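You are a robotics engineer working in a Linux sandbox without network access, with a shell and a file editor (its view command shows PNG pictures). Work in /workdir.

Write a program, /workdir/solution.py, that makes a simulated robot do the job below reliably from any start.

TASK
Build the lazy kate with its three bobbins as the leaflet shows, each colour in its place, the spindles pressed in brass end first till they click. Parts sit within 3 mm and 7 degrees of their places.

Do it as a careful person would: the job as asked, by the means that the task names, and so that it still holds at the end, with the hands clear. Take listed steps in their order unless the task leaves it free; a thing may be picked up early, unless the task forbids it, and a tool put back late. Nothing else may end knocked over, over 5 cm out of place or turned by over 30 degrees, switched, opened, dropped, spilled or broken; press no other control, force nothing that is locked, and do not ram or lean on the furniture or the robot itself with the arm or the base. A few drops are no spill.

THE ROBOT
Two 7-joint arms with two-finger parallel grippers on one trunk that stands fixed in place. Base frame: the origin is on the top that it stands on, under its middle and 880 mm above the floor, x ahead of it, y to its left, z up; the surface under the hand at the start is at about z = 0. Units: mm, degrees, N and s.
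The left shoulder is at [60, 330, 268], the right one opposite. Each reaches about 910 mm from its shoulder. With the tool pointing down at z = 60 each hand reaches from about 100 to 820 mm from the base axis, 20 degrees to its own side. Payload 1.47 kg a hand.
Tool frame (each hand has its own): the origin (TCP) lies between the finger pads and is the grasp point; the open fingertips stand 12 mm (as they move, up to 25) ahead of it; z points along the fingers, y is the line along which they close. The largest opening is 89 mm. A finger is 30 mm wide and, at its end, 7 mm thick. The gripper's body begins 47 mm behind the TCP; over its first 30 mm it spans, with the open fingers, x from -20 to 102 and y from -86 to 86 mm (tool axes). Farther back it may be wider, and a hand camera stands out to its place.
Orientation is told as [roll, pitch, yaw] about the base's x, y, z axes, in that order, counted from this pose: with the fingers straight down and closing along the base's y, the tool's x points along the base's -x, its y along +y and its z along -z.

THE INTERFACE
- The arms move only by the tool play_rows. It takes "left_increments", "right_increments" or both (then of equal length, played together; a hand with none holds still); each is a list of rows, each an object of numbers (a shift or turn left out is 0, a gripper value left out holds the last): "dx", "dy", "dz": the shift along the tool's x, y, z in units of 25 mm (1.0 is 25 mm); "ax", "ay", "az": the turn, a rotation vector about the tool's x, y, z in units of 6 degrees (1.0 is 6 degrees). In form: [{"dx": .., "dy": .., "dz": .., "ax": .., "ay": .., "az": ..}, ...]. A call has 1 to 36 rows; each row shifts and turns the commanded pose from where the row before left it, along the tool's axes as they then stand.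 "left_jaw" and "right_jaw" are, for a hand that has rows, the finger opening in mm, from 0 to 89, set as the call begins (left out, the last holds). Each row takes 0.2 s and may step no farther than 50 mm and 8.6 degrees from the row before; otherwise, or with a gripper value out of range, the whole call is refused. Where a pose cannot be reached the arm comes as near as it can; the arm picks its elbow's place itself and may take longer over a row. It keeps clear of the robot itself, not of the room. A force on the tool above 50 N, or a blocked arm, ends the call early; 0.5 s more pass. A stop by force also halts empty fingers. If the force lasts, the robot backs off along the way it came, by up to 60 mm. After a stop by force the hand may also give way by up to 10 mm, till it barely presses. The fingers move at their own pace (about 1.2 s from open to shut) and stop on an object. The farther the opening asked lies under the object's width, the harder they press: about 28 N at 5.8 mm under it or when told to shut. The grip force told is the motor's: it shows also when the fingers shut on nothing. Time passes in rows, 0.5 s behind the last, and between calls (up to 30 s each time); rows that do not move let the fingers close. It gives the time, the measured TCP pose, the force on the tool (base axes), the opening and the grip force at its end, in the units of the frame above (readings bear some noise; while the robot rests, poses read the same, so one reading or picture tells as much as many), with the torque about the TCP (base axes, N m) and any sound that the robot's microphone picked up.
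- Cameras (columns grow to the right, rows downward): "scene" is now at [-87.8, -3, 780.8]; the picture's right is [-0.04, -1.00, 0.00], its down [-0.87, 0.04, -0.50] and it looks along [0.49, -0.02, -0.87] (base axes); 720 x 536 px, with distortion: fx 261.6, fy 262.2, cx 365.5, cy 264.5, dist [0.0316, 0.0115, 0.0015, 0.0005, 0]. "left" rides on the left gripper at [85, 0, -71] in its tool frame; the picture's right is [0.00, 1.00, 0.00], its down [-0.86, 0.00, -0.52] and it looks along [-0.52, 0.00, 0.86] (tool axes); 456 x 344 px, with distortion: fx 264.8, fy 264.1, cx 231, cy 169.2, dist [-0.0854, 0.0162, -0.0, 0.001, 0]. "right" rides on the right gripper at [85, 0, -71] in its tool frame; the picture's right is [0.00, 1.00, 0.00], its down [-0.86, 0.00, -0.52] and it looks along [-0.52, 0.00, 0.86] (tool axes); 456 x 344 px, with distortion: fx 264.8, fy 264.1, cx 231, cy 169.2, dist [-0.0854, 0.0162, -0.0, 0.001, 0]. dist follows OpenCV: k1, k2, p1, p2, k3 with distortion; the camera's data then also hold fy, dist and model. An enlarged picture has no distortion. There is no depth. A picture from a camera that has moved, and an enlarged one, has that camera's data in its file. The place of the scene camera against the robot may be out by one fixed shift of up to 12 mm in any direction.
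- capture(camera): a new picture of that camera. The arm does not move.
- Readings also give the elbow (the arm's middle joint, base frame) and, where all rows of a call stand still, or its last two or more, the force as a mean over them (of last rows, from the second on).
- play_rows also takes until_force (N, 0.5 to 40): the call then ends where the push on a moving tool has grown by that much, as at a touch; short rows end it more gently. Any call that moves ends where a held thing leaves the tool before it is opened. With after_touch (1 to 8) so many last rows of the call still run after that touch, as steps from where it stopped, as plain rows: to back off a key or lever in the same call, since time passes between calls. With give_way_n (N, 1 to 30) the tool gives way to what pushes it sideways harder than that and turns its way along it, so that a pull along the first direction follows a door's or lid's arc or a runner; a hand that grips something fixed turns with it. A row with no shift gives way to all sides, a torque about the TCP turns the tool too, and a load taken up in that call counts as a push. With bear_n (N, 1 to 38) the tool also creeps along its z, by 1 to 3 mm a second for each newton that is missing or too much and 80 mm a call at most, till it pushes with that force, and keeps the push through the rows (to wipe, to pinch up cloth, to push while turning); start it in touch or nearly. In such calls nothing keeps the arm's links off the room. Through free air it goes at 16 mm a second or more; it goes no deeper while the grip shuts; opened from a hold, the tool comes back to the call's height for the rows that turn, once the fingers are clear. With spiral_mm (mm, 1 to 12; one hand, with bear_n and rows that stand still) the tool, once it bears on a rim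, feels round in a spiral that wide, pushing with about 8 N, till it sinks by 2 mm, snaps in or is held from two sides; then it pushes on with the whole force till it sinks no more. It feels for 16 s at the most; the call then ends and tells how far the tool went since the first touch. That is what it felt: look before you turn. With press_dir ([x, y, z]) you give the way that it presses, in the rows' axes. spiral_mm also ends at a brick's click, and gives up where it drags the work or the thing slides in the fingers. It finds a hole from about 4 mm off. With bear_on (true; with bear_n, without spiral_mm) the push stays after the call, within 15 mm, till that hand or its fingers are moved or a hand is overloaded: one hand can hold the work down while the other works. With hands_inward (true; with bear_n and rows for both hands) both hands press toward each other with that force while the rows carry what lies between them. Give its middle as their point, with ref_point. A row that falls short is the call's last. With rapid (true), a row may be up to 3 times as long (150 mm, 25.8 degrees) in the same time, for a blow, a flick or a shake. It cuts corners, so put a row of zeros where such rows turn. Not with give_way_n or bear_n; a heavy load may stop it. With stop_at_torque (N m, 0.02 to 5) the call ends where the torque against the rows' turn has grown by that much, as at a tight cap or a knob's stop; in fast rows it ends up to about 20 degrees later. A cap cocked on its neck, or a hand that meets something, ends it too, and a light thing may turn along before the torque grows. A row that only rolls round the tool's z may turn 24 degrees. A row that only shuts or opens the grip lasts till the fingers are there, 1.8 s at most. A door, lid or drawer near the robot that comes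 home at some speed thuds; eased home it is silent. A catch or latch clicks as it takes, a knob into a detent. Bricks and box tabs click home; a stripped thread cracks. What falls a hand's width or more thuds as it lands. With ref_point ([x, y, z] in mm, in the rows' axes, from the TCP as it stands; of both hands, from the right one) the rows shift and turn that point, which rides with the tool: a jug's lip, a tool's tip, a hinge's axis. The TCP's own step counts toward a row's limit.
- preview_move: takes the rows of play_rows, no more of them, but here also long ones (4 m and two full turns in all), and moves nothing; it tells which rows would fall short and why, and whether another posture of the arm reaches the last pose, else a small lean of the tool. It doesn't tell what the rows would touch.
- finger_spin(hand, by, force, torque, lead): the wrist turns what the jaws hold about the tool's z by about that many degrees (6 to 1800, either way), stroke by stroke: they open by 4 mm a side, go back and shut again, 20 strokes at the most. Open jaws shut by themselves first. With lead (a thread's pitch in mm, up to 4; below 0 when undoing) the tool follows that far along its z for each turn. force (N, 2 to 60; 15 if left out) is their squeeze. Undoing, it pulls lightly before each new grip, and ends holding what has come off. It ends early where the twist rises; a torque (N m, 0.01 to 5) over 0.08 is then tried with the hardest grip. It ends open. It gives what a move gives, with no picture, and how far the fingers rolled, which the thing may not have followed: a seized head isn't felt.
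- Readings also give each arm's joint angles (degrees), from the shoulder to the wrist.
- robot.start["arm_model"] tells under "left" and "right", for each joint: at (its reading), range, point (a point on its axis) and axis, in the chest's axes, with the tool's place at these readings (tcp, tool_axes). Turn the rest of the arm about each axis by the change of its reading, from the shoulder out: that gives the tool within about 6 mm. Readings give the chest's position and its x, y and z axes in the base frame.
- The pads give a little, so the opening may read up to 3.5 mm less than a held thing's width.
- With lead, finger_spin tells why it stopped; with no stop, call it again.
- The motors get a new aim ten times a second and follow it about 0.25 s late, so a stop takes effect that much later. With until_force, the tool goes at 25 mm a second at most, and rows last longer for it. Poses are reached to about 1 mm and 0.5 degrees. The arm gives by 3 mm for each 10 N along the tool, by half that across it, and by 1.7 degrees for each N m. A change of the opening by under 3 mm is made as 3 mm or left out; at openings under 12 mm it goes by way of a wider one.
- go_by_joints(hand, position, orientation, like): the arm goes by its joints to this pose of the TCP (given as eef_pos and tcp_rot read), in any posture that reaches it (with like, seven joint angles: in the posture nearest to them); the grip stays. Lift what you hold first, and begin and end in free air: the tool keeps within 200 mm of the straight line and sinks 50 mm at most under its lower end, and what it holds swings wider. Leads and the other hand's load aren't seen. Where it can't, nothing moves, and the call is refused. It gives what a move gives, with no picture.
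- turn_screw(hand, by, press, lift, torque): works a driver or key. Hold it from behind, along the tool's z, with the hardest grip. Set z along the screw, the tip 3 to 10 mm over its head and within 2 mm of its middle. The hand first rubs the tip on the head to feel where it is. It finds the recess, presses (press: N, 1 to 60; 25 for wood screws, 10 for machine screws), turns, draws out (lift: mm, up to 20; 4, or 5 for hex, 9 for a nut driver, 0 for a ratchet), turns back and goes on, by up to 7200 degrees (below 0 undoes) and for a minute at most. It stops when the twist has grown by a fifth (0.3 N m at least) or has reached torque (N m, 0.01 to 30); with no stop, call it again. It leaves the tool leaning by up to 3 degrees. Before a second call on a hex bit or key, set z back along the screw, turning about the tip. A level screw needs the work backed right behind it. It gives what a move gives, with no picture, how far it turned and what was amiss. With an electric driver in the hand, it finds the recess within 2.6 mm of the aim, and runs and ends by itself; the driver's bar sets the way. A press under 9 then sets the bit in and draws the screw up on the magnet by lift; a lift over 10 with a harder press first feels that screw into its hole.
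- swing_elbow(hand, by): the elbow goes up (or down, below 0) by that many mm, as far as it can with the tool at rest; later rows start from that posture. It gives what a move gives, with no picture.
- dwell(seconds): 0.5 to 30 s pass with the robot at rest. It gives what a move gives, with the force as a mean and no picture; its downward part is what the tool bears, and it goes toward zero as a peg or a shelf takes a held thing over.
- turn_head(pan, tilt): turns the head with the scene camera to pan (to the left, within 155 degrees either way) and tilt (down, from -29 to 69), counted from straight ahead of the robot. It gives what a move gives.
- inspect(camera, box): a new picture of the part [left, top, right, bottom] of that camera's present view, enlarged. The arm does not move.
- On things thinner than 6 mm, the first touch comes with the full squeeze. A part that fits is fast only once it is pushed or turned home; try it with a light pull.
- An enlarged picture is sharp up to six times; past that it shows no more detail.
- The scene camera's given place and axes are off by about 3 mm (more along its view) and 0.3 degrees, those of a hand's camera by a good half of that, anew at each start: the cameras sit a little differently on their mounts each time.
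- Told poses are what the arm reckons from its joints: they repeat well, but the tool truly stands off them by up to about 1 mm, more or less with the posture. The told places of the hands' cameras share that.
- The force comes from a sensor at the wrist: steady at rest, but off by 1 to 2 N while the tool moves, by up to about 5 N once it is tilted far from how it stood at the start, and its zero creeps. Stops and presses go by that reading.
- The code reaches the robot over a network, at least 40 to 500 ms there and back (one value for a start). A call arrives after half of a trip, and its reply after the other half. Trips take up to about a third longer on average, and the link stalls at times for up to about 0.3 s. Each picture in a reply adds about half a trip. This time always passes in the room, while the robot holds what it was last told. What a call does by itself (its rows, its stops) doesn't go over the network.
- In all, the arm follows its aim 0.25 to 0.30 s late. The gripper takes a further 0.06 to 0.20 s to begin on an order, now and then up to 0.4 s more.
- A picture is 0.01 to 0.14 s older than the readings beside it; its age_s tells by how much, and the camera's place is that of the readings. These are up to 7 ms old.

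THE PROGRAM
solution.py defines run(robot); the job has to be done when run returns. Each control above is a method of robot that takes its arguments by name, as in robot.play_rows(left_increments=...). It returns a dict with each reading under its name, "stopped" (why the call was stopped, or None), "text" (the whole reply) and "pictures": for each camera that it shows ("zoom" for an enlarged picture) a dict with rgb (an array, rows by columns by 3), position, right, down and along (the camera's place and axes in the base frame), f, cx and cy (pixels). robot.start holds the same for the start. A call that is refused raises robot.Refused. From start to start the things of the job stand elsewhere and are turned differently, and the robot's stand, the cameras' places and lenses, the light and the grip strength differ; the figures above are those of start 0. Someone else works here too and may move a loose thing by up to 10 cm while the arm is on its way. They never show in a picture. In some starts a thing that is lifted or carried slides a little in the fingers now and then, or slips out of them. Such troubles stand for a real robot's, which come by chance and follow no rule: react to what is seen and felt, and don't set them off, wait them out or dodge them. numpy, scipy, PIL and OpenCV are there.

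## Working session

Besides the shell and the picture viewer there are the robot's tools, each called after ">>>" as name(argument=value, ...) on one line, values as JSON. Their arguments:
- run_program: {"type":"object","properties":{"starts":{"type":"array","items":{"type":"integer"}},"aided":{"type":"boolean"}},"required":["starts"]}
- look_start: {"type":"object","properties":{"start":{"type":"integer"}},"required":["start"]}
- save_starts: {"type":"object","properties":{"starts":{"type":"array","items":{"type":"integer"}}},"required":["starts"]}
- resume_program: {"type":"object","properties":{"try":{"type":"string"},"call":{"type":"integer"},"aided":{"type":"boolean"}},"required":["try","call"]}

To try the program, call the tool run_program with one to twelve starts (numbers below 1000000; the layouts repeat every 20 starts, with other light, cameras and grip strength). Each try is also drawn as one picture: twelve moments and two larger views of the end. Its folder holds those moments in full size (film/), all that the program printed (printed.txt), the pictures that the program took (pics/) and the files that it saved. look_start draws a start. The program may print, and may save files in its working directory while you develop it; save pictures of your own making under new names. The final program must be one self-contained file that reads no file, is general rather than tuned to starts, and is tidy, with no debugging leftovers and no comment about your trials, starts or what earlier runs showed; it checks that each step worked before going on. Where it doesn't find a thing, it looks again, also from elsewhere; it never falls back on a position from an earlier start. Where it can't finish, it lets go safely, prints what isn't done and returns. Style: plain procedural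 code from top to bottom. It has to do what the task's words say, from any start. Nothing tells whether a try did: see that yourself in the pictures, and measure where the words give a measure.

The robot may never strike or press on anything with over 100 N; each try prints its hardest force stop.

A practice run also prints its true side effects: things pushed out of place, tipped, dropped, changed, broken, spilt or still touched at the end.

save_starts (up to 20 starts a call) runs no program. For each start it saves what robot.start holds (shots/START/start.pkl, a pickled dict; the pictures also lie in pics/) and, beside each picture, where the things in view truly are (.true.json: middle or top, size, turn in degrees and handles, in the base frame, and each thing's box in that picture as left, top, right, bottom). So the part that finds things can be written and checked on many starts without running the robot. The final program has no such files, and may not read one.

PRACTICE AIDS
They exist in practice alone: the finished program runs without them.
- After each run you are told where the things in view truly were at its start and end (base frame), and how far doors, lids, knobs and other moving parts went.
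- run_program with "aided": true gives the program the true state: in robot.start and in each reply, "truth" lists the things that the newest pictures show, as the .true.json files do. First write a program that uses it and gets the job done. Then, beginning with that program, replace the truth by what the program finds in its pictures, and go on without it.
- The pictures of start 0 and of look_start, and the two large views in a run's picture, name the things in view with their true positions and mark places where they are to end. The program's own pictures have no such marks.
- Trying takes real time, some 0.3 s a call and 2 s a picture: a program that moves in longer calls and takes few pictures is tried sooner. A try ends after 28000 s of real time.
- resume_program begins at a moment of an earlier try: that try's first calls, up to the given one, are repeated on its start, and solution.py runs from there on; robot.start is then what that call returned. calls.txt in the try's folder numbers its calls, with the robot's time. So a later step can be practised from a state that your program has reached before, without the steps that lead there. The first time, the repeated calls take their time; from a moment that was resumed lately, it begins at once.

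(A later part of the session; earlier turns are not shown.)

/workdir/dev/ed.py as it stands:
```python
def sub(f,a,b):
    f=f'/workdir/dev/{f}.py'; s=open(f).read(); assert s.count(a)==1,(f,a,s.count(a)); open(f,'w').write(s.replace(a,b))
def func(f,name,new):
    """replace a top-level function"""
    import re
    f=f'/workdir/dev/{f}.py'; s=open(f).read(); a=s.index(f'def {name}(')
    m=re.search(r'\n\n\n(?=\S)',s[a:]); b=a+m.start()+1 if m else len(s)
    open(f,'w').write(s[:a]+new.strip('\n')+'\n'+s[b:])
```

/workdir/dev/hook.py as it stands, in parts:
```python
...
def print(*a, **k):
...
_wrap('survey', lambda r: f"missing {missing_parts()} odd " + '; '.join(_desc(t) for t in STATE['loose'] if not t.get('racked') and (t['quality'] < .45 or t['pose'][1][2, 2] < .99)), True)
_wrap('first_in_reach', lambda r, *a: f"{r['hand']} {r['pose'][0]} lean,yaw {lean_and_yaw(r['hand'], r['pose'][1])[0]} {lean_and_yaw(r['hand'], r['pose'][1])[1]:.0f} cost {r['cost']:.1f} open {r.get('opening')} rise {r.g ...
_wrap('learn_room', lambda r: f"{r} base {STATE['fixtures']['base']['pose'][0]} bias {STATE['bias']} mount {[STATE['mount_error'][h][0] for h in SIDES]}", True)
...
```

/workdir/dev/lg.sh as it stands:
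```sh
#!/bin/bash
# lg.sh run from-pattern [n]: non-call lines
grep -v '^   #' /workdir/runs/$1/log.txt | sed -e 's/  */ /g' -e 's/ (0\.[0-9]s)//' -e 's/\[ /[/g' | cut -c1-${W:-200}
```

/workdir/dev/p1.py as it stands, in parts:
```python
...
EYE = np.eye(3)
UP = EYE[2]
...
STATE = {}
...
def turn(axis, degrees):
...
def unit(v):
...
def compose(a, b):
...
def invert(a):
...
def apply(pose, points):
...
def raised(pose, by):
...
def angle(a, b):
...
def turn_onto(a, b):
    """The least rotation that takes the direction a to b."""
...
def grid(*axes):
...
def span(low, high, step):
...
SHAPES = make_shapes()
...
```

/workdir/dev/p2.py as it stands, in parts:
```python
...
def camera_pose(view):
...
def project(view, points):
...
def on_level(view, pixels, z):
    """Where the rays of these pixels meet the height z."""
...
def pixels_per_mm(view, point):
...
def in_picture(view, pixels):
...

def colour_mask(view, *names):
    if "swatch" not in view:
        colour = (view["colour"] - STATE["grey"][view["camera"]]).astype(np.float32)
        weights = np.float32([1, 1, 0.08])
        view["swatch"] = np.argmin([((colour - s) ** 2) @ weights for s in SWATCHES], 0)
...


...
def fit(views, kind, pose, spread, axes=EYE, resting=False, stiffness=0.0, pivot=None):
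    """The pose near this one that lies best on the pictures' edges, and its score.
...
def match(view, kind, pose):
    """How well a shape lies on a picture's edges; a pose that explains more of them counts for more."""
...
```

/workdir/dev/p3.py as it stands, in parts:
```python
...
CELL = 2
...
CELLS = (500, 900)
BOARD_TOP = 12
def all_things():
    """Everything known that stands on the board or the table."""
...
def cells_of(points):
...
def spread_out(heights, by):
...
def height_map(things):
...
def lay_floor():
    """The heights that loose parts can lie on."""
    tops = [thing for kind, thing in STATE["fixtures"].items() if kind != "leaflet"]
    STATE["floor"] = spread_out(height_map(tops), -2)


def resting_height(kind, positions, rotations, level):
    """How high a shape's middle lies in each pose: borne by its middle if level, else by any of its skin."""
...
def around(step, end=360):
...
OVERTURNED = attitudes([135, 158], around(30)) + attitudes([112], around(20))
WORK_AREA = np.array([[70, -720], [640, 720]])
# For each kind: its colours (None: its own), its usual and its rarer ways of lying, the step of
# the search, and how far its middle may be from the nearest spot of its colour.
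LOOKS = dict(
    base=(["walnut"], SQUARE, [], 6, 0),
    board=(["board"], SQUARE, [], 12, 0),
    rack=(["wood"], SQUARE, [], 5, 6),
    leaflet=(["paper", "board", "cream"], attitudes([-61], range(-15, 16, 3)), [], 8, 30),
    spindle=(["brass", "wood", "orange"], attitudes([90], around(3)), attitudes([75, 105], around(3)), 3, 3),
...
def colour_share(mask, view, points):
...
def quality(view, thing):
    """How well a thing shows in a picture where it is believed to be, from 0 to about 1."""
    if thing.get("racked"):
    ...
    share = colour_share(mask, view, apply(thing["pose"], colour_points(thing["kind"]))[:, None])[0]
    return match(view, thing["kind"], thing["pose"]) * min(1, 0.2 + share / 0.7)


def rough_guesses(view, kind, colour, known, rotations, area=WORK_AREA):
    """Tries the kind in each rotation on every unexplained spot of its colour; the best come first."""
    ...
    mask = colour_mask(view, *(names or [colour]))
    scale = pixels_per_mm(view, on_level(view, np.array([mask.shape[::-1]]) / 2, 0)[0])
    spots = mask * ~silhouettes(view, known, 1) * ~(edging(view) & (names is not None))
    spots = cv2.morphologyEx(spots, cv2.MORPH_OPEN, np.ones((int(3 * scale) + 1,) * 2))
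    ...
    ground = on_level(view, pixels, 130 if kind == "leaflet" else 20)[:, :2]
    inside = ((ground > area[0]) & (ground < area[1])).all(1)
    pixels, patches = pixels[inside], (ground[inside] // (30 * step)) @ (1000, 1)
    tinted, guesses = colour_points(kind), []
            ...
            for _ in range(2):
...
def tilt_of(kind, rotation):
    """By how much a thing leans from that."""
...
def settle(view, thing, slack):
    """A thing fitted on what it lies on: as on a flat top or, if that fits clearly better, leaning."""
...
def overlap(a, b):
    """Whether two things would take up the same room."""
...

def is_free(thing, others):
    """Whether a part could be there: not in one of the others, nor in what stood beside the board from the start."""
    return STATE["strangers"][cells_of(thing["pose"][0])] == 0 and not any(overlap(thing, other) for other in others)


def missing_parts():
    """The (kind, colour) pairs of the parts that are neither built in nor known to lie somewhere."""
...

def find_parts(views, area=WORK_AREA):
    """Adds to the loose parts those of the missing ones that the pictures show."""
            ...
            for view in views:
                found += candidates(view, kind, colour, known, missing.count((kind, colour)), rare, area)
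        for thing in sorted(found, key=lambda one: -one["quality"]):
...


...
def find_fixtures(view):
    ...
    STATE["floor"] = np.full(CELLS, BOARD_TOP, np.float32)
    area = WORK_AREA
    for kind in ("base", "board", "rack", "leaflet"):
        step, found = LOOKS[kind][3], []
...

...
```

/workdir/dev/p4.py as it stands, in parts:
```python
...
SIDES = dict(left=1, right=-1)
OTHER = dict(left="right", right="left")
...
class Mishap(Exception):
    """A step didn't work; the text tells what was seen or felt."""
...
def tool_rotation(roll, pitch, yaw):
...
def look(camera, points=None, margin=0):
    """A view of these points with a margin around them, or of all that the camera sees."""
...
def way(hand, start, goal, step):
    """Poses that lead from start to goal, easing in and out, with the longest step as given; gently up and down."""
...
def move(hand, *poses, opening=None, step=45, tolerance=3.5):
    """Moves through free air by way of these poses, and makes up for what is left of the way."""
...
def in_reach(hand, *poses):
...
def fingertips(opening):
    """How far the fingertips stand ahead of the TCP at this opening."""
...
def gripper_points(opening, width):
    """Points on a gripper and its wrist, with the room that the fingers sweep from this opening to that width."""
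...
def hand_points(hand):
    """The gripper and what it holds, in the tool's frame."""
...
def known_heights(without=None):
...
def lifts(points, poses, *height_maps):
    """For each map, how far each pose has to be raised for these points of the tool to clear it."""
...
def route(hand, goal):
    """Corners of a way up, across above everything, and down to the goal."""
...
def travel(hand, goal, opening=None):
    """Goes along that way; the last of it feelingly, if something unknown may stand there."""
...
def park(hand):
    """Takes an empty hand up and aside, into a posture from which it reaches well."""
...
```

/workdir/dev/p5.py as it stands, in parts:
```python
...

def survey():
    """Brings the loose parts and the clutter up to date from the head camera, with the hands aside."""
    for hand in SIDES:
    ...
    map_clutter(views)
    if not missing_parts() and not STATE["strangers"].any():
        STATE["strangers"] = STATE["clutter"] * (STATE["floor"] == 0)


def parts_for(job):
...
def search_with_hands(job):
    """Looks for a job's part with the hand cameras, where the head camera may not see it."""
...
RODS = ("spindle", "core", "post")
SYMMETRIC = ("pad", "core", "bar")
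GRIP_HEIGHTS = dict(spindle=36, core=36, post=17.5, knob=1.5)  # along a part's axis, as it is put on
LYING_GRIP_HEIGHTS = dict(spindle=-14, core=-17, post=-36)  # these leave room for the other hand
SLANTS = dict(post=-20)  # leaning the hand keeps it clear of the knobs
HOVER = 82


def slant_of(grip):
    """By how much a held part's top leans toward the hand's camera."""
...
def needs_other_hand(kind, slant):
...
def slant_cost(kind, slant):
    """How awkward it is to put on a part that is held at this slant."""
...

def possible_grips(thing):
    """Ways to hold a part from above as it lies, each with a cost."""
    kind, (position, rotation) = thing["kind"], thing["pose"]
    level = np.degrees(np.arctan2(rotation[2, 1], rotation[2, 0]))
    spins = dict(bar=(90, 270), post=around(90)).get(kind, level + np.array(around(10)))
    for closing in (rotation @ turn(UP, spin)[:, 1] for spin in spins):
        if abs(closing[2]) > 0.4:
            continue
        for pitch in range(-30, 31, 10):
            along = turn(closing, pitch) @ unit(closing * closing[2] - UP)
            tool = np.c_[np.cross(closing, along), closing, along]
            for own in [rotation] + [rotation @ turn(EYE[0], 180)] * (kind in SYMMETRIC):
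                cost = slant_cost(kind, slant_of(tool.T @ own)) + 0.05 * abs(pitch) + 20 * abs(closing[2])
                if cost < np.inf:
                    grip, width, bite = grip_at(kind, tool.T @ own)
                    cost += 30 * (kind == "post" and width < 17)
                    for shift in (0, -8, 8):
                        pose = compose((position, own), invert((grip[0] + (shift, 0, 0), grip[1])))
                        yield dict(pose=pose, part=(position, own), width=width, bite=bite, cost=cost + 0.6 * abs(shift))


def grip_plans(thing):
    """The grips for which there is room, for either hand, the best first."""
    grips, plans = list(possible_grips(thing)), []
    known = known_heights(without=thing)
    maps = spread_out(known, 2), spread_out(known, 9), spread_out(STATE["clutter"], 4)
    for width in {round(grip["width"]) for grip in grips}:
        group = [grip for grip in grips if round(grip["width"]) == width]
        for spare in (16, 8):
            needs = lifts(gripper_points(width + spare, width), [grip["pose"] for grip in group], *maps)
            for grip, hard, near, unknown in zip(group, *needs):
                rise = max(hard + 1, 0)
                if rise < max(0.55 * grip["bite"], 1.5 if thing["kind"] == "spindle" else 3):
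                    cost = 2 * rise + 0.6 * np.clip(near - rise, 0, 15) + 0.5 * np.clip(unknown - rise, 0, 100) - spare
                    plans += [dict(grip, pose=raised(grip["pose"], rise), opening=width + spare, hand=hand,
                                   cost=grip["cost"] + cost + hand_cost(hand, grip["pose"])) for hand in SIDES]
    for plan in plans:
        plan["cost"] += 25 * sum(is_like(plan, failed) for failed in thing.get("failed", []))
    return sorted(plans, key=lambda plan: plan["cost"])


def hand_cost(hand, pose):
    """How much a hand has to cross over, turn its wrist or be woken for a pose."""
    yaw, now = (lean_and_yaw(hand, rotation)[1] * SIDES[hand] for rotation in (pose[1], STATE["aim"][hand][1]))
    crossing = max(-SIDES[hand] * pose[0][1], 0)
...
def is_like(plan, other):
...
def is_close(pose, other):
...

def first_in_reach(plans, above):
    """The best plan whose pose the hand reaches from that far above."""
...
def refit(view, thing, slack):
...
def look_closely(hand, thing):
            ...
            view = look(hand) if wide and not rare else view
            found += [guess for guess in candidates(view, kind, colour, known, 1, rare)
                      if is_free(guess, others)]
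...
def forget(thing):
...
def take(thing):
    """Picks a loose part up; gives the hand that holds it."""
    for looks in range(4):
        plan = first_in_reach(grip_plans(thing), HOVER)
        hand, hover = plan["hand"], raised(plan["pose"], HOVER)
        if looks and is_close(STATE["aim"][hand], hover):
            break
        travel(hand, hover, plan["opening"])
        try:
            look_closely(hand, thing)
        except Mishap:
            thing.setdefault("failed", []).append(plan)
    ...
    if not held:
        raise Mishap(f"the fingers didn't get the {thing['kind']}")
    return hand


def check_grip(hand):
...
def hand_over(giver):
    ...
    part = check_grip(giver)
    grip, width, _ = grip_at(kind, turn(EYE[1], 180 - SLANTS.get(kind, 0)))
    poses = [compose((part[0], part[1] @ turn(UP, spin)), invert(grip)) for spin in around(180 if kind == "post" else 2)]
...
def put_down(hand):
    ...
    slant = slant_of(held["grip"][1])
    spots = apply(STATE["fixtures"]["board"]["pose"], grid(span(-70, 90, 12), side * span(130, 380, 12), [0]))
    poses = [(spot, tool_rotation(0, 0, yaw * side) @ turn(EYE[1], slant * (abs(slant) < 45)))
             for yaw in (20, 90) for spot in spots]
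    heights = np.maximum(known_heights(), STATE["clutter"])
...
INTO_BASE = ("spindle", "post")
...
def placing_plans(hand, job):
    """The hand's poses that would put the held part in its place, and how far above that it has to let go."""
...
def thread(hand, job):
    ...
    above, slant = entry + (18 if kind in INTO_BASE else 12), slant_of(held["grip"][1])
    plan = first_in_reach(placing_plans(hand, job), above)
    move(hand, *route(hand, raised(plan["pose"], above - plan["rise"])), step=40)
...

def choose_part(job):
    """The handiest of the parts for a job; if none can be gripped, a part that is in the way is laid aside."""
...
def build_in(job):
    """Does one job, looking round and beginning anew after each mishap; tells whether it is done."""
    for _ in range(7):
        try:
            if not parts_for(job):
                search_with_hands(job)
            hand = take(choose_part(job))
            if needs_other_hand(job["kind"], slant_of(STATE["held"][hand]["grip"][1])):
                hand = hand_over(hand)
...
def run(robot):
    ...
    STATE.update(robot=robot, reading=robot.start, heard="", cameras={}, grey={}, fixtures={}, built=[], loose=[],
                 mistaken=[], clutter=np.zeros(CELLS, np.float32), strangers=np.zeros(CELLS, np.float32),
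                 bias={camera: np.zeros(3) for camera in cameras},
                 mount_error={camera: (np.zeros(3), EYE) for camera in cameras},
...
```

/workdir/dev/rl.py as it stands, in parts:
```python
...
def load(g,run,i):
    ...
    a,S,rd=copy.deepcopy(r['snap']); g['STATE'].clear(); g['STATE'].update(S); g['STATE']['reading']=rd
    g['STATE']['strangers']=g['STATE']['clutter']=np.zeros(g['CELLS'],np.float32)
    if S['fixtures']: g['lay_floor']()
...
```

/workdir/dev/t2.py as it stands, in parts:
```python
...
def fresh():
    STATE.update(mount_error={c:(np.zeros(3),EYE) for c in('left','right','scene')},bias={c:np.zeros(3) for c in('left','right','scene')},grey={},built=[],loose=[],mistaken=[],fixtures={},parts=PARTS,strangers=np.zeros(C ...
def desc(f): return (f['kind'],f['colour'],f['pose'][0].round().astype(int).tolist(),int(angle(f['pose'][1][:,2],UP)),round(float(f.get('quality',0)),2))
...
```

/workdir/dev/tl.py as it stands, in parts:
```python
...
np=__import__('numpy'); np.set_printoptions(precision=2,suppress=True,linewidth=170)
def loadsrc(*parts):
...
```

View /workdir/m1.png

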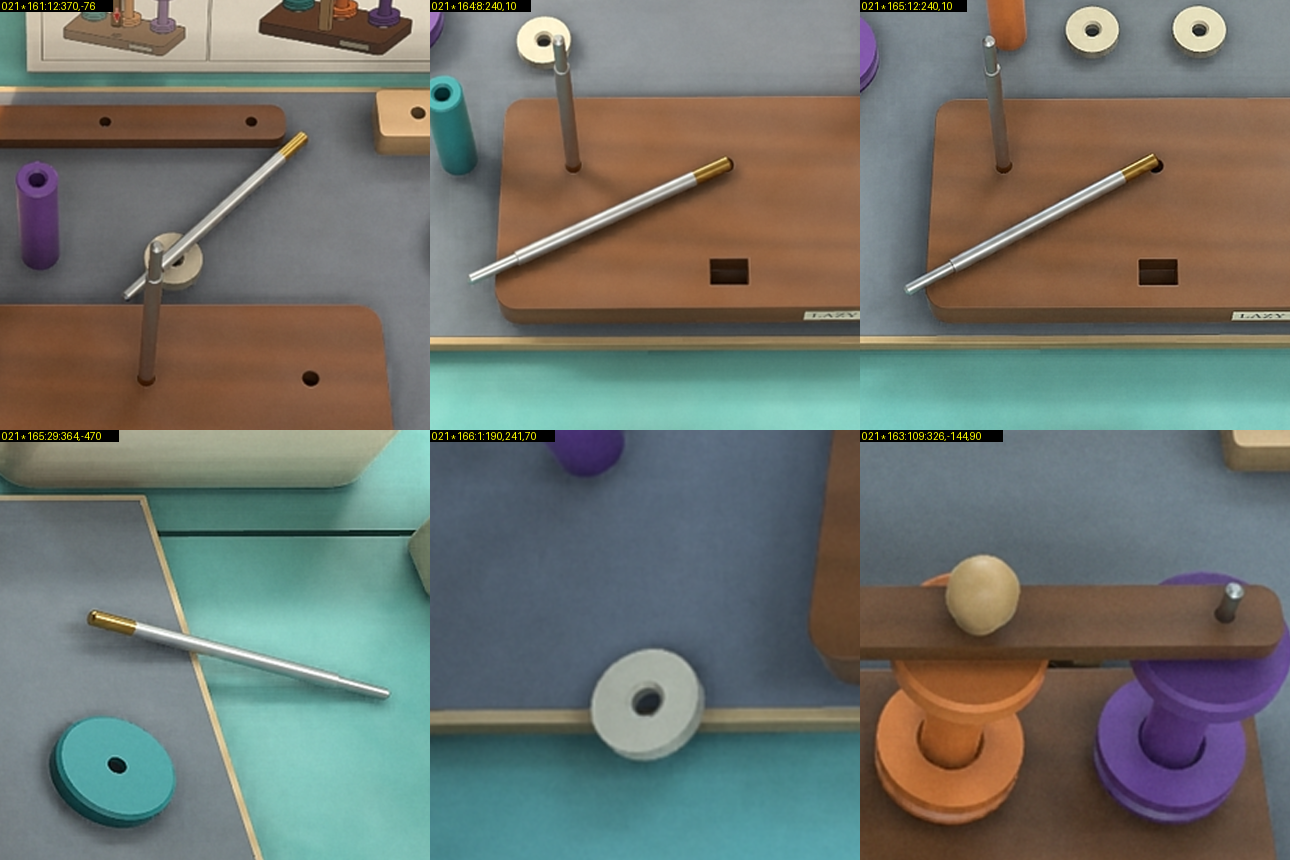

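```bash
cd /workdir && f() { sed 's/  */ /g;s/lean,yaw//;s/first_in_reach/plan/;s/stopped in row/STOP/;s/ ([0-9.]*s)//' | cut -c1-${1:-165}; }; grep -B13 "didn.t get the spindle from" runs/021_start162/log.txt | f; echo; sed -n '/^survey\[/,/seen differently/p' runs/021_start163/log.txt | sed -n '/isn.t in its place/,/seen differently/p' | grep -v '^   #.* t=' | head -18 | f 190; echo; grep -m1 -B5 "didn.t get the spindle" runs/021_start165/log.txt | f; echo; grep -m2 -B4 "slipped" runs/021_start165/log.txt | tail -5 | f 220; grep -m1 -B6 "didn.t get the knob" runs/021_start162/log.txt | f;  grep -m1 -B5 "didn.t get the pad" runs/021_start162/log.txt | f
```

```text
 #82 t=133.3 r n=17 g p=[ 384. -229.2 37.8] r=[0.0, -0.3, -40.9] F=[0.4, -0.2, 0.3] w=24.3 
 #83 t=134.7 r n=1 p=[ 384.2 -229.2 37.8] r=[0.0, -0.4, -40.9] F=[0.1, 0.1, 0.3] w=7.7 
 #84 t=136.6 r n=6 p=[ 383.2 -229.3 119.9] r=[-0.1, 0.0, -41.0] F=[0.2, 0.0, -0.8] w=7.7 
 #85 t=144.4 r n=36 p=[369.6 -53.9 315.9] r=[-26.5, -27.4, 137.3] F=[-0.1, -0.5, -0.4] w=7.7 
 #86 t=146.2 r n=6 p=[368.3 -30.6 329.4] r=[-0.5, -45.3, 90.9] F=[0.1, -0.6, -0.3] w=7.7 
check_grip[11] #86: spindle [368.4 1.3 329.1] tilt 45.5 q=0.32 grip [-22.2 -0.3 22.9] up [-57.3 -0. ]
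 #88 t=150.7 l n=17 p=[366.9 69.4 395.7] r=[-0.3, 45.3, 90.4] F=[0.1, 0.2, 0.2] w=27.5 
 #89 t=153.9 l n=13 g p=[367.2 27.2 354. ] r=[-0.5, 45.4, 90.2] F=[0.3, 0.1, 0.0] w=27.5 
 #90 t=155.3 l n=1 p=[367.2 27.9 353.5] r=[-0.4, 45.2, 90.2] F=[-0.3, 2.6, 0.0] w=0.0 
 #91 t=156.3 l n=1 p=[367.3 27.3 354.6] r=[-0.4, 45.7, 90.2] F=[0.1, 0.3, 0.0] w=12.2 
 #92 t=158.3 l n=7 p=[366.6 106.1 431.6] r=[-0.5, 45.7, 90.2] F=[0.0, 0.3, -0.3] w=12.2 
 #93 t=160.8 go_by_joints 
hand_over[12] #84: raised
!! the left hand didn't get the spindle from the other

!! the spindle isn't in its place
survey[4] #45: missing [('spindle', None)] odd core orange [526. 24.4 10.9] tilt 90.0 q=0.65 | err [-1. 0.4 0.9] true tilt 90; pulley purple [358. 184.3 31.2] tilt 30.6 q=0.55 | err [-7. -3.
plan[5] #48: right [ 435. -287.5 130. ]  [-0. 0.1 0. ] -60 cost -10.7 open 24 rise None
look_closely[5] #50: spindle [ 435.7 -290.6 94. ] tilt 0.2 q=0.53
plan[6] #51: right [ 435.7 -290.5 130. ]  [ 0. -0. 0.] -57 cost -15.8 open 24 rise None
plan[6] #55: right [265.4 0.4 137.5]  [ 0.2 0.1 -0. ] -57 cost 0.1 open None rise 0.0
check_grip[6] #57: spindle [267.3 -0.1 136.3] tilt 0.3 q=0.48 grip [-1.4 0.3 37.5] up [0.1 0. ]
sight_hole[7] #59: touch=False offset [ 0.3 -0.1 0. ] grip [-1.1 0.6 37.5] up [0.1 0. ]
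press_in[8] #64: True
seen_height[8] #71: -0.32970722082713166 spindle [265.7 0. 100. ] tilt 0.0 q=0.00
=== JOB spindle None [265.8 -85. 100. ] t=133.1 wall=272
plan[9] #72: right [ 435.2 -332.3 130. ]  [-0. 0.1 0. ] -60 cost -15.9 open 24 rise None
look_closely[9] #74: spindle [ 435.5 -335.4 94. ] tilt 0.3 q=0.51
plan[10] #75: right [ 435.4 -335.2 130. ]  [ 0. -0. 0.] -60 cost -15.9 open 24 rise None
plan[10] #79: right [265.9 -85.2 136.3]  [ 0.2 0.1 -0. ] -60 cost 0.0 open None rise 0.0
check_grip[10] #81: spindle [266.7 -85.4 134.1] tilt 0.4 q=0.48 grip [-0.6 0.7 36.3] up [ 0.2 -0.1]
sight_hole[11] #83: touch=False offset [0.1 0.3 0. ] grip [-0.2 0.2 36.3] up [ 0.2 -0.1]
press_in[12] #87: True

 #188 t=319.7 r n=1 p=[ 366.3 -490.8 107.8] r=[0.2, -0.3, -102.0] F=[0.3, -0.4, -0.5] w=15.5 
 #189 t=323.8 r n=17 g p=[ 365.9 -490.5 37.3] r=[0.1, -0.1, -102.1] F=[-0.4, 0.1, 0.4] w=15.5 STOP 17 (right hand): the force on the tool changed by as mu
 #190 t=324.8 r n=1 p=[ 366. -491.7 38.5] r=[0.2, -0.2, -102.1] F=[0.0, -0.2, -0.5] w=15.5 
 #191 t=325.7 r n=1 p=[ 366. -491.7 38.4] r=[0.1, -0.2, -102.1] F=[0.1, -0.4, -0.4] w=15.5 
 #192 t=327.9 r n=6 p=[ 365.6 -491.5 108.3] r=[-0.2, 0.2, -101.7] F=[0.0, -0.3, -0.4] w=15.5 
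!! the fingers didn't get the spindle

 #87 t=180.6 r n=1 p=[ 434.5 -239.1 131. ] r=[0.1, 0.0, -63.0] F=[0.0, -0.2, 0.0] w=8.1 
 #88 t=182.6 r n=6 p=[ 434.4 -238.8 212.9] r=[0.1, 0.0, -63.0] F=[-0.1, -0.2, -0.8] w=8.1 
plan[11] #88: right [264.6 -34.1 137. ]  [-0.6 -0.3 0. ] -63 cost 0.1 open None rise 0.0
 #90 t=186.3 r n=14 p=[263.9 -34.1 177.4] r=[-0.1, -0.7, -63.2] F=[0.0, 0.1, -0.3] w=0.0 STOP 14 (right hand): the held thing left the tool; the comm
!! the spindle slipped out of the fingers
 #548 preview right hand would fall short: row 4 (row 4: joint 2, 4 at its end (1 is at the shoulder); short by 11.0 mm and 0.0 degrees; another posture of the arm r
plan[99] #547: right [ 198.8 -236. 37.9]  [ 0. -0. 0.] -30 cost -15.2 open 40 rise None
 #549 t=897.6 r n=1 p=[ 199.6 -236.6 119.7] r=[-0.1, 0.2, -29.9] F=[0.8, -0.2, -0.2] w=39.7 
 #550 t=901.3 r n=17 g p=[ 199.5 -236.1 51.5] r=[-0.1, 0.0, -30.0] F=[0.5, 0.1, -0.6] w=39.7 right hand out of reach, approached as far as the arm can: row 15 (row 1
 #551 t=902.2 r n=1 p=[ 199.7 -236.2 51.6] r=[-0.1, 0.0, -30.2] F=[0.8, -0.2, -0.4] w=39.7 
 #552 t=904.0 r n=6 p=[ 199.1 -235.3 133.5] r=[-0.2, 0.0, -30.2] F=[0.9, -0.3, -0.4] w=39.7 
!! the fingers didn't get the knob
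 #184 t=308.8 l n=1 p=[362.8 -75.4 119.8] r=[0.1, -0.2, 60.2] F=[0.1, -0.6, -0.3] w=48.0 
 #185 t=312.8 l n=17 g p=[363.1 -75.3 37.9] r=[0.2, -0.2, 60.2] F=[-0.7, -0.3, -0.6] w=48.0 
 #186 t=314.2 l n=1 p=[363. -75.2 38.2] r=[0.2, -0.2, 60.7] F=[-0.7, -0.3, -0.3] w=24.0 
 #187 t=315.6 l n=1 p=[363. -75.1 38.2] r=[0.2, -0.2, 60.7] F=[-0.6, -0.2, -0.4] w=48.0 
 #188 t=317.5 l n=6 p=[362.9 -76.3 120.7] r=[0.1, -0.1, 60.7] F=[-0.8, -0.5, -0.7] w=48.0 
!! the fingers didn't get the pad
```

```bash
cd /workdir/dev && W=170 ./lg.sh 021_start163 | sed -n '/JOB spindle None .265.[0-9] -1[67]/,/JOB pad/p' | sed 's/lean,yaw//;s/first_in_reach/plan/' | head -24; W=170 ./lg.sh 021_start162 | grep -B6 -A7 '^check_grip.11' | sed 's/lean,yaw//;s/first_in_reach/plan/'; python3 u14.py '021*163:4:365,188,130' '021*162:9:384,-230,130' && cp ../m1.png ../m2.png && python3 u3.py '021*162:10,11' && python3 -c "
from PIL import Image
a=Image.open('../m2.png').crop((0,0,860,430)); b=Image.open('../m1.png'); c=Image.new('RGB',(max(a.width,912),a.height+b.height)); c.paste(a,(0,0)); c.paste(b,(0,a.height)); c.save('../m1.png')"
```

```text
=== JOB spindle None [265.9 -170. 100. ] t=164.9 wall=349
search_with_hands[13] #95 (6.6s): None
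plan[13] #100: raised
!! the hand finds no room or doesn't reach
survey[13] #106 (13.1s): missing [] odd core orange [526. 24.4 10.9] tilt 90.0 q=0.65 | err [-1. 0.4 0.9] true tilt 90; pulley purple [358. 184.3 31.2] tilt 30.6 q=0.55 |
plan[14] #109: left [220.3 42.4 69.2]  [1.2 -30. 0. ] 2 cost 4.0 open 24 rise None
look_closely[14] #111 (3.8s): spindle [546.5 429.4 21.6] tilt 75.4 q=0.61
plan[15] #113: left [553. 442.3 36.4]  [-14.4 -12.9 0. ] 222 cost 22.9 open 24 rise None
look_closely[15] #116 (8.5s): spindle [490.5 102.3 22.4] tilt 106.4 q=0.39
plan[16] #118: left [492.8 111.9 46.8]  [9.7 -2.4 0. ] 256 cost 11.7 open 24 rise None
look_closely[16] #120 (3.7s): spindle [259. 81.5 16. ] tilt 90.0 q=0.32
plan[17] #122: left [264. 78.2 38. ]  [0. -0. 0.] 147 cost 26.0 open 16 rise None
look_closely[17] #124: spindle [257.8 79.1 16. ] tilt 90.0 q=0.49
!! the spindle is seen differently from each side
survey[18] #127: missing [] odd core orange [526. 24.4 10.9] tilt 90.0 q=0.65 | err [-1. 0.4 0.9] true tilt 90; pulley purple [358. 184.3 31.2] tilt 30.6 q=0.55 | err [-7
plan[19] #130: left [263.1 76.2 37.9]  [0. -0. 0.] 152 cost 27.4 open 24 rise None
look_closely[19] #132: spindle [257.6 79.1 16. ] tilt 90.0 q=0.54
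plan[20] #133: left [262.8 76.3 37.9]  [0. -0. 0.] 151 cost 20.3 open 24 rise None
check_grip[20] #138: spindle [370.4 0.8 331.1] tilt 45.7 q=0.33 grip [-5.1 0.9 22.8] up [-57.3 -0. ]
hand_over[21] #137: right
plan[21] #145: right [265.8 -169.8 134.8]  [-0.1 -0.1 0. ] -60 cost 0.6 open None rise 0.0
check_grip[21] #147: spindle [266.4 -171.5 133.1] tilt 1.1 q=0.47 grip [-1.7 0.3 34.8] up [0.7 0. ]
sight_hole[22] #149: touch=False offset [0.2 0.6 0. ] grip [-2. 0.6 34.8] up [0.7 0. ]
press_in[23] #153: True
seen_height[8] #70: None spindle [265. -34.8 100. ] tilt 0.0 q=0.00
!! the spindle isn't in its place
survey[9] #73 (8.4s): missing [] odd knob [361.7 387.9 24.1] tilt 90.0 q=0.45 | err [1.7 -2.1 -1.9] true tilt 0; spindle [402.7 -247.1 32. ] tilt 90.0 q=0.33
plan[10] #76: right [387.1 -238.4 51.6]  [1.1 -14.1 0. ] -41 cost 16.0 open 24 rise None
look_closely[10] #78 (1.7s): spindle [400.7 -243.1 16. ] tilt 90.0 q=0.38
plan[11] #80: right [384.2 -228.6 37.9]  [-0. 0. 0.] -41 cost 18.5 open 24 rise None
check_grip[11] #86: spindle [368.4 1.3 329.1] tilt 45.5 q=0.32 grip [-22.2 -0.3 22.9] up [-57.3 -0. ]
hand_over[12] #84: raised
!! the left hand didn't get the spindle from the other
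put_down[12] #93: None
survey[12] #99 (4.1s): missing [] odd knob [361.7 387.9 24.1] tilt 90.0 q=0.45 | err [1.7 -2.1 -1.9] true tilt 0; spindle [356.5 -190.3 16. ] tilt 90.0 q=0.45
plan[13] #102: right [356.5 -168.3 37.9]  [-0. 0. 0.] -90 cost 19.8 open 24 rise None
look_closely[13] #104 (2.5s): spindle [359.4 -192.5 16. ] tilt 90.0 q=0.39
plan[14] #106: right [359.6 -170.5 37.9]  [0. 0. -0.] -90 cost 14.0 open 24 rise None
```

View /workdir/m1.png

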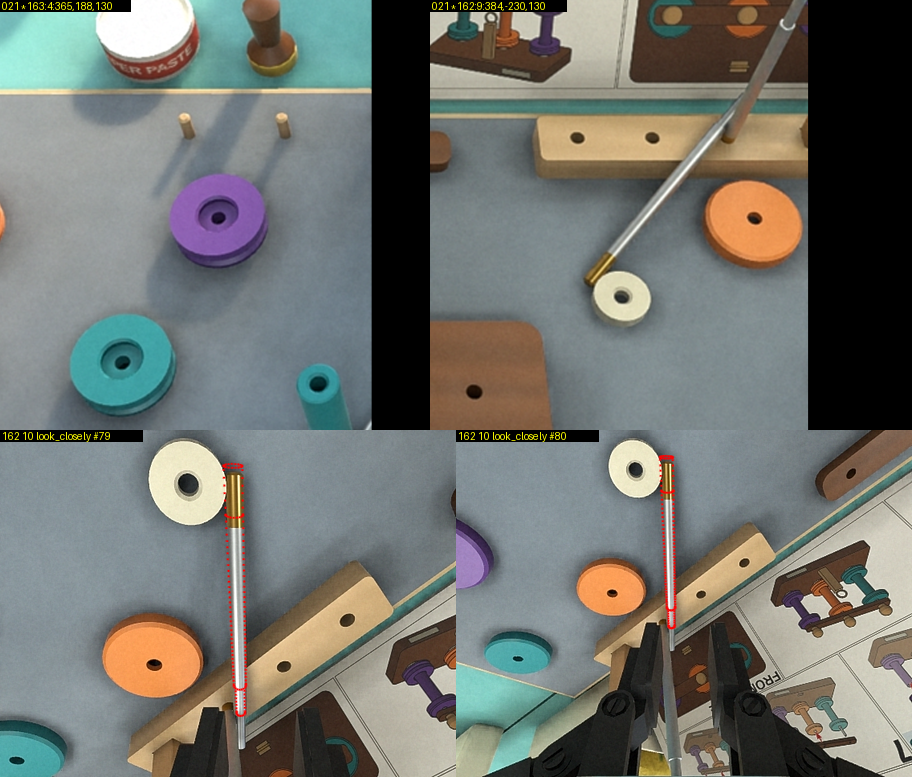

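```bash
cd /workdir/dev && python3 - <<'E'
from ed import *
# --- colours
sub('p2','''def colour_mask(view, *names):
    if "swatch" not in view:
        colour = (view["colour"] - STATE["grey"][view["camera"]]).astype(np.float32)
        weights''','''def scale_of(view):
    """A picture's pixels per mm on the table."""
    return pixels_per_mm(view, on_level(view, np.array([view["colour"].shape[1::-1]]) / 2, 0)[0])


def lighting(view, colour):
    """How sun and shade tint the bare board around each pixel."""
    step = int(8 * scale_of(view)) + 1
    coarse = colour[::step, ::step]
    ground = on_level(view, grid(*map(range, coarse.shape[:2]))[:, ::-1] * step, BOARD_TOP)
    bare = (abs(STATE["floor"][cells_of(ground)] - BOARD_TOP) < 1).reshape(coarse.shape[:2])
    bare &= (abs(coarse) < (0.25, 0.3, 1)).all(-1)
    tint = np.zeros_like(coarse)
    for row, column in np.ndindex(bare.shape):
        near = np.s_[max(row - 5, 0):row + 6, max(column - 5, 0):column + 6]
        if bare[near].sum() > 25:
            tint[row, column] = np.median(coarse[near][bare[near]], 0)
    return cv2.resize(tint, colour.shape[1::-1])


def colour_mask(view, *names):
    if "swatch" not in view:
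        colour = (view["colour"] - STATE["grey"][view["camera"]]).astype(np.float32)
        colour -= lighting(view, colour)
        weights''')
sub('p3','''    scale = pixels_per_mm(view, on_level(view, np.array([mask.shape[::-1]]) / 2, 0)[0])
''','''    scale = scale_of(view)
''')
# --- where parts can be
sub('p3','''    """The heights that loose parts can lie on."""
    tops = [thing for kind, thing in STATE["fixtures"].items() if kind != "leaflet"]
    STATE["floor"] = spread_out(height_map(tops), -2)
''','''    """The heights that loose parts can lie on, and where they can't lie: far from the board."""
    tops = [thing for kind, thing in STATE["fixtures"].items() if kind != "leaflet"]
    STATE["floor"] = spread_out(height_map(tops), -2)
    STATE["foreign"] = cv2.distanceTransform(np.uint8(STATE["floor"] == 0), cv2.DIST_L2, 3) * CELL > 140
''')
sub('p3','''    inside = ((ground > area[0]) & (ground < area[1])).all(1)
''','''    if area is None:
        inside = ~STATE["foreign"][cells_of(ground)]
    else:
        inside = ((ground > area[0]) & (ground < area[1])).all(1)
''')
sub('p3','rotations, area=WORK_AREA):','rotations, area=None):')
sub('p3','''WORK_AREA = np.array([[70, -720], [640, 720]])
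''','')
sub('p3','    area = WORK_AREA\n','    area = np.array([[70, -720], [640, 720]])\n')
func('p3','candidates','''
def candidates(view, kind, colour, known, count, rare=False):
    """The best guesses for so many things of a kind, each fitted."""
    tried = []
    for score, pose in rough_guesses(view, kind, colour, known, LOOKS[kind][2 if rare else 1]):
        near = [other for other in tried if np.linalg.norm(other[0] - pose[0]) < 25]
        shown = in_picture(view, project(view, apply(pose, SHAPES[kind]["skin"]))).mean()
        if score > 0.12 and shown > 0.6 and len(near) < 3 and len(tried) < 3 + 3 * count:
            tried.append(pose)
    return [settle(view, dict(kind=kind, colour=colour, pose=pose), 0.7 * LOOKS[kind][3]) for pose in tried]
''')
sub('p3','def find_parts(views, area=WORK_AREA):','def find_parts(views):')
sub('p3',', rare, area)',', rare)')
func('p3','is_free','''
def is_free(thing, others):
    """Whether a part could be there: not on foreign ground nor in one of the others, though a spindle may lie across them."""
    others = [other for other in others if (other["kind"] == "spindle") == (thing["kind"] == "spindle")]
    return not STATE["foreign"][cells_of(thing["pose"][0])] and not any(overlap(thing, other) for other in others)
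''')
sub('p3','''    return match(view, thing["kind"], thing["pose"]) * min(1, 0.2 + share / 0.7)
''','''    if thing["kind"] == "spindle":
        shaft = apply(thing["pose"], grid([0], [0], span(-50, 75, 3)))[:, None]
        share = min(share, 1 - colour_share(mask, view, shaft)[0])
    return match(view, thing["kind"], thing["pose"]) * min(1, 0.2 + share / 0.7)
''')
sub('p5','''    if not missing_parts() and not STATE["strangers"].any():
        STATE["strangers"] = STATE["clutter"] * (STATE["floor"] == 0)
''','''    if first and not missing_parts():
        STATE["foreign"] |= (STATE["clutter"] > 0) & (STATE["floor"] == 0)
''')
sub('p5','def survey():','def survey(first=False):')
sub('p5','''        survey()
        for job in jobs:''','''        survey(first=True)
        for job in jobs:''')
sub('p5',''' strangers=np.zeros(CELLS, np.float32),
                 bias''',''' bias''')
# --- grips
func('p5','grip_at','''
def grip_at(kind, rotation, height):
    """The grip at this height of a part that is so turned in the tool's frame, its width and the depth of its bite."""
    skin, point = SHAPES[kind]["skin"], UP * height
    near = (skin[abs(skin[:, 2] - height) < 12] - point) @ rotation.T
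    width = 2 * near[:, 1].max()
    thickness = SHAPES[kind]["half"] - height * np.sign(rotation[2, 2]) if abs(rotation[2, 2]) > 0.7 else near[:, 2].max()
    bite = min(thickness - 1, fingertips(width))
    return (UP * (fingertips(width) - bite) - rotation @ point, rotation), width, bite


def grip_places(kind, slant):
    """Where along a part and along the fingers' width it may be gripped, each with a cost."""
    if kind not in RODS or not needs_other_hand(kind, slant):
        return [(GRIP_HEIGHTS.get(kind, 0), shift, 0.6 * abs(shift)) for shift in (0, -8, 8)]
    best, half = LYING_GRIP_HEIGHTS[kind], SHAPES[kind]["half"]
    heights = [height for height in best + np.arange(-48, 80, 12) if 9 - half < height < GRIP_HEIGHTS[kind] + 12]
    return [(height, 0, 0.2 * abs(height - best) + ASIDE * (height > best)) for height in heights]
''')
func('p5','possible_grips','''
def possible_grips(thing):
    """Ways to hold a part from above as it lies, each with a cost."""
    kind, (position, rotation) = thing["kind"], thing["pose"]
    ways = [(rotation, 0)] + [(rotation @ turn(EYE[0], 180), 0)] * (kind in SYMMETRIC)
    if kind == "knob" and rotation[2, 2] < 0.9:
        ways.append((EYE, ASIDE))
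    for own, extra in ways:
        level = np.degrees(np.arctan2(own[2, 1], own[2, 0]))
        spins = dict(bar=(90, 270), post=around(90)).get(kind, level + np.array(around(10)))
        for closing in (own @ turn(UP, spin)[:, 1] for spin in spins):
            for pitch in range(-50, 51, 10) if abs(closing[2]) < 0.4 else ():
                along = turn(closing, pitch) @ unit(closing * closing[2] - UP)
                held = np.array([np.cross(closing, along), closing, along]) @ own
                awkward = extra + min(slant_cost(kind, slant_of(held)), ASIDE)
                lean = 0.05 * abs(pitch) + max(abs(pitch) - 30, 0) + 20 * abs(closing[2])
                for height, shift, off in grip_places(kind, slant_of(held)) if awkward < 2 * ASIDE else ():
                    grip, width, bite = grip_at(kind, held, height)
                    yield dict(pose=compose((position, own), invert((grip[0] + (shift, 0, 0), held))),
                               part=(position, own), width=width, bite=bite, aside=max(awkward, off) >= ASIDE,
                               cost=awkward + lean + off + 30 * (kind == "post" and width < 17))
''')
func('p5','grip_plans','''
def grip_plans(thing):
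    """The grips for which there is room, for either hand, the best first."""
    grips, best = list(possible_grips(thing)), {}
    known = known_heights(without=thing)
    maps = spread_out(known, 2), spread_out(known, 9), spread_out(STATE["clutter"], 4)
    for width in {round(grip["width"]) for grip in grips}:
        group = [grip for grip in grips if round(grip["width"]) == width]
        for spare in (16, 8):
            needs = lifts(gripper_points(width + spare, width), [grip["pose"] for grip in group], *maps)
            for grip, hard, near, unknown in zip(group, *needs):
                rise, key = max(hard + 1, 0), tuple(grip["pose"][1].round(2).ravel())
                cost = grip["cost"] + 2 * rise - spare + 0.6 * min(max(near - rise, 0), 15)
                cost += 0.5 * min(max(unknown - rise, 0), 100)
                fits = rise < max(0.55 * grip["bite"], 1.5 if thing["kind"] == "spindle" else 3)
                if fits and (key not in best or cost < best[key]["cost"]):
                    best[key] = dict(grip, pose=raised(grip["pose"], rise), opening=width + spare, cost=cost)
    plans = [dict(plan, hand=hand) for plan in best.values() for hand in SIDES]
    for plan in plans:
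        plan["cost"] += hand_cost(plan["hand"], plan["pose"]) + 25 * sum(is_like(plan, one) for one in thing.get("failed", []))
        plan["cost"] -= 5 * is_close(STATE["aim"][plan["hand"]], raised(plan["pose"], HOVER))
    return sorted(plans, key=lambda plan: plan["cost"])
''')
sub('p5','HOVER = 82\n','''HOVER = 82
ASIDE = 70  # the cost of a grip that is only good for laying a part down elsewhere
''')
sub('p5','grip_at(kind, turn(EYE[1], 180 - SLANTS.get(kind, 0)))','grip_at(kind, turn(EYE[1], 180 - SLANTS.get(kind, 0)), GRIP_HEIGHTS.get(kind, 0))')
func('p5','first_in_reach','''
def first_in_reach(plans, above, refused):
    """The best plan whose pose the hand reaches from that far above; the others that were tried join the refused."""
    limit = len(refused) + 14
    for plan in plans:
        if len(refused) < limit and not any(is_like(plan, other) for other in refused):
            hand, hover = plan["hand"], raised(plan["pose"], above)
            park(OTHER[hand])
            if in_reach(hand, *([hover] if is_close(STATE["aim"][hand], hover) else route(hand, hover)), plan["pose"]):
                return plan
            refused.append(plan)
    raise Mishap("the hand finds no room or doesn't reach")
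''')
sub('p5','first_in_reach(placing_plans(hand, job), above)','first_in_reach(placing_plans(hand, job), above, [])')
func('p5','look_closely','''
def fit_in_two(views, thing):
    """A part fitted to two pictures, whatever it may lie on."""
    kind, pose = thing["kind"], thing["pose"]
    sight = unit(camera_pose(views[0])[0] - pose[0])
    axes = turn_onto(UP, sight)
    guesses = [fit(views, kind, (pose[0] + sight * by, pose[1]), [2.5, 2.5, 6, 7, 7, 3], axes)[0] for by in (0, 9, 20)]
    fits = [fit(views, kind, guess, [1, 1, 2, 2, 2, 1], axes) for guess in guesses + [pose]]
    best = max(fits, key=lambda one: one[1])[0]
    sunk = resting_height(kind, best[0][None], best[1], False)[0] - best[0][2]
    return dict(thing, pose=best, quality=np.mean([quality(view, dict(thing, pose=best)) for view in views]) * (sunk < 5))


def look_from_aside(hand, thing):
    """A second view of a part, from a little to the side where the hand has more room."""
    here, heights = STATE["aim"][hand], spread_out(np.maximum(known_heights(), STATE["clutter"]), 12)
    ways = [[compose(here, (EYE[1] * by, EYE)) for by in span(0, end, 9)] for end in (50, -50)]
    needs = [max(lifts(hand_points(hand), poses, heights)[0].max() + 8, 0) for poses in ways]
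    side = np.argmin([need + 0.1 * abs(poses[-1][0][1]) for need, poses in zip(needs, ways)])
    move(hand, raised(here, needs[side]), raised(ways[side][-1], needs[side]), tolerance=np.inf)
    return look(hand, apply(thing["pose"], SHAPES[thing["kind"]]["skin"]), 25)


def look_closely(hand, thing):
    """Finds a part anew with the hand's camera: at its place, else anywhere in view."""
    kind, colour, racked = thing["kind"], thing["colour"], thing.get("racked")
    others = [other for other in all_things() if other is not thing]
    known = [other for other in others if other["kind"] != "base" or kind == "bar"]
    view = look(hand, apply(thing["pose"], SHAPES[kind]["skin"]), 22)
    if thing.pop("measured", False) and quality(view, thing) > 0.25:
        return thing.update(measured=True)
    found = [(refit(view, thing, 2 if racked else 4), view)]
    for wide, rare, enough in ((False, False, 0.45), (True, False, 0.4), (True, True, 0.2)):
        if not racked:
            view = look(hand) if wide and not rare else view
            found += [(guess, view) for guess in candidates(view, kind, colour, known, 1, rare) if is_free(guess, others)]
        best, seen_in = max(found, key=lambda one: one[0]["quality"])
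        if best["quality"] > (0.2 if racked else enough):
            break
    plain = tilt_of(kind, best["pose"][1]) < 0.5 and best["quality"] > 0.42 and kind not in INTO_BASE
    if not racked and not plain and best["quality"] > 0.2:
        best = fit_in_two([seen_in, look_from_aside(hand, best)], dict(best, measured=True))
    if best["quality"] > (0.2 if racked else 0.3):
        if np.linalg.norm(best["pose"][0] - thing["pose"][0]) > 25:
            thing["refused"] = []
        return thing.update(best)
    thing["doubts"] = thing.get("doubts", 0) + 1
    if thing["doubts"] > 1:
        forget(thing)
        STATE["mistaken"].append(thing)
    raise Mishap(f"the {kind} isn't where it was")
''')
sub('p5','''    for looks in range(4):
        plan = first_in_reach(grip_plans(thing), HOVER)
        hand, hover = plan["hand"], raised(plan["pose"], HOVER)
        if looks and is_close(STATE["aim"][hand], hover):
            break
        travel(hand, hover, plan["opening"])
        try:
            look_closely(hand, thing)
''','''    thing["refused"] = []
    for looks in range(5):
        plan = first_in_reach(grip_plans(thing), HOVER, thing["refused"])
        hand, hover = plan["hand"], raised(plan["pose"], HOVER)
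        if looks and is_close(STATE["aim"][hand], hover):
            break
        try:
            travel(hand, hover, plan["opening"])
            look_closely(hand, thing)
''')
sub('p5','''        raise Mishap(f"the fingers didn't get the {thing['kind']}")
''','''        raise Mishap(f"the fingers didn't get the {thing['kind']}")
    if plan["aside"]:
        raise Mishap(f"the {thing['kind']} has to be laid down for a better grip")
''')
sub('p5','''        if np.linalg.norm(best["pose"][0] - thing["pose"][0]) > 25:
            thing["refused"] = []
        return thing.update(best)
''','''        moved = np.linalg.norm(best["pose"][0] - thing["pose"][0]) > 25
        return thing.update(best, refused=[] if moved else thing["refused"])
''')
sub('p5','''span(130, 380, 12), [0]))
    poses = [(spot, tool_rotation(0, 0, yaw * side) @ turn(EYE[1], slant * (abs(slant) < 45)))
             for yaw in (20, 90) for spot in spots]''','''span(130, 340, 12), [0]))
    poses = [(spot, tool_rotation(0, 0, yaw * side) @ turn(EYE[1], (slant + 45) % 90 - 45))
             for yaw in (20, 90) for spot in spots]''')
func('p5','choose_part','''
def is_on_base(thing):
    floor = STATE["floor"][cells_of(apply(thing["pose"], SHAPES[thing["kind"]]["skin"]))]
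    return not thing.get("racked") and (floor > STATE["floor"].max() - 2).mean() > 0.1


def choose_part(job):
    """What to pick up next: whatever lies on the base, else the handiest part for the job, else what is in its way."""
    parts = sorted(parts_for(job), key=lambda thing: (len(thing.get("failed", [])) // 2, thing.get("racked", False),
                                                      np.linalg.norm(thing["pose"][0] - job["pose"][0])))
    if not parts:
        raise Mishap(f"no {job['kind']} is to be found")
    strays = [thing for thing in STATE["loose"] if is_on_base(thing) and len(thing.get("failed", [])) < 3]
    gaps = [(np.linalg.norm(thing["pose"][0] - parts[0]["pose"][0]), thing) for thing in STATE["loose"]]
    neighbours = [thing for gap, thing in sorted(gaps, key=lambda one: one[0]) if gap < 110 and not thing.get("racked")]
    for part in strays + parts + neighbours:
        if grip_plans(part):
            return part
    raise Mishap(f"there is no room to grip the {job['kind']}")
''')
sub('p5','''    for _ in range(7):
        try:
            if not parts_for(job):
                search_with_hands(job)
            hand = take(choose_part(job))
''','''    for _ in range(9):
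        try:
            if not parts_for(job):
                search_with_hands(job)
            part = choose_part(job)
            hand = take(part)
            if (part["kind"], part["colour"]) != (job["kind"], job["colour"]):
                raise Mishap(f"a {part['kind']} was in the way and is laid aside")
''')
for f in ('t2','rl','res','hook'):
    s=open(f+'.py').read()
    s=s.replace(",strangers=np.zeros(CELLS,np.float32)","").replace("g['STATE']['strangers']=g['STATE']['clutter']","g['STATE']['clutter']").replace("strangers=np.zeros(CELLS, np.float32), ","").replace("'strangers'","'foreign'")
    open(f+'.py','w').write(s)
E
grep -n "strangers\|WORK_AREA" p[1-5].py; cat > u15.py <<'E'
# offline replay of surveys: u15.py 'run:idx,idx'
from rl import *
g=loadsrc('p1','p2','p3','p4','p5'); globals().update(g); ims=[];L=[]
NAME={'felt brake pad':'pad','bobbin pulley':'pulley','bobbin core':'core','bobbin end disc':'disc','spindle knob':'knob','top bar':'bar','yarn guide post':'post'}
g['park']=lambda h:None
for arg in sys.argv[1:]:
 pat,idx=arg.split(':')
 for run in sorted(glob.glob(f'/workdir/runs/{pat}')):
  for i in map(int,idx.split(',')):
    r,a,V=load(g,run,i); it=iter(V); g['look']=lambda *x:next(it); t0=time.time(); old=[id(t) for t in STATE['loose']]; keep=list(STATE['loose'])
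    survey(i==1); T=[o for v in V for o in v['truth'] or []]; out=[]
    for t in STATE['loose']:
        if id(t) in old or t.get('racked'): continue
        c=[o for o in T if NAME.get(o['name'],'spindle' if 'spindle' in o['name'] else '')==t['kind']]
        e=min([(np.linalg.norm(o['centre']-t['pose'][0]),o['tilt']) for o in c],default=(99,0)); tl=angle(t['pose'][1][:,2],UP)
        if i>1 or e[0]>5 or t['quality']<.45 or abs(e[1]-tl)>8: out.append(f"{t['kind']} {t['pose'][0].round().astype(int)} t{tl:.0f}/{e[1]} q{t['quality']:.2f} e{e[0]:.0f}")
    print(run[-3:],i,f'{time.time()-t0:.0f}s',missing_parts(),'; '.join(out),flush=True)
E
python3 u15.py '021*161:12' '021*162:9' '021*163:4' '021*164:8,21' '021*165:29' '02*:1'
```

```text
161 12 7s [] spindle [373 -75  16] t90/0 q0.34 e99
162 9 8s [] spindle [ 403 -247   32] t90/0 q0.33 e99
163 4 7s [] spindle [255  77  16] t90/0 q0.31 e99
164 8 4s [] spindle [230  33  42] t90/0 q0.52 e99
164 21 13s [('spindle', None)] core [388 -64  23] t90/90 q0.51 e2; spindle [247  45  42] t90/0 q0.47 e99
165 29 8s [] spindle [ 368 -498    4] t90/0 q0.35 e99
140 1 11s [] pulley [353 262  34] t34/0 q0.54 e18
147 1 13s [] pad [474  61  12] t27/28 q0.51 e5; pulley [373 308  18] t22/21 q0.45 e5
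150 1 11s [] disc [ 331 -479   15] t23/23 q0.50 e5; pulley [355 240  20] t180/0 q0.49 e3
155 1 11s [] 
161 1 12s [] 
162 1 10s [] knob [362 388  24] t90/0 q0.45 e3
163 1 11s [] pulley [358 184  31] t31/0 q0.55 e14
164 1 13s [] pulley [297 396  20] t0/0 q0.32 e2
165 1 12s [] disc [ 300 -406   18] t0/0 q0.61 e6; core [297 396  52] t0/0 q0.50 e5
166 1 14s [] 
168 1 12s [('knob', None)] 
169 1 13s [] pulley [351 360  20] t0/0 q0.44 e1
```

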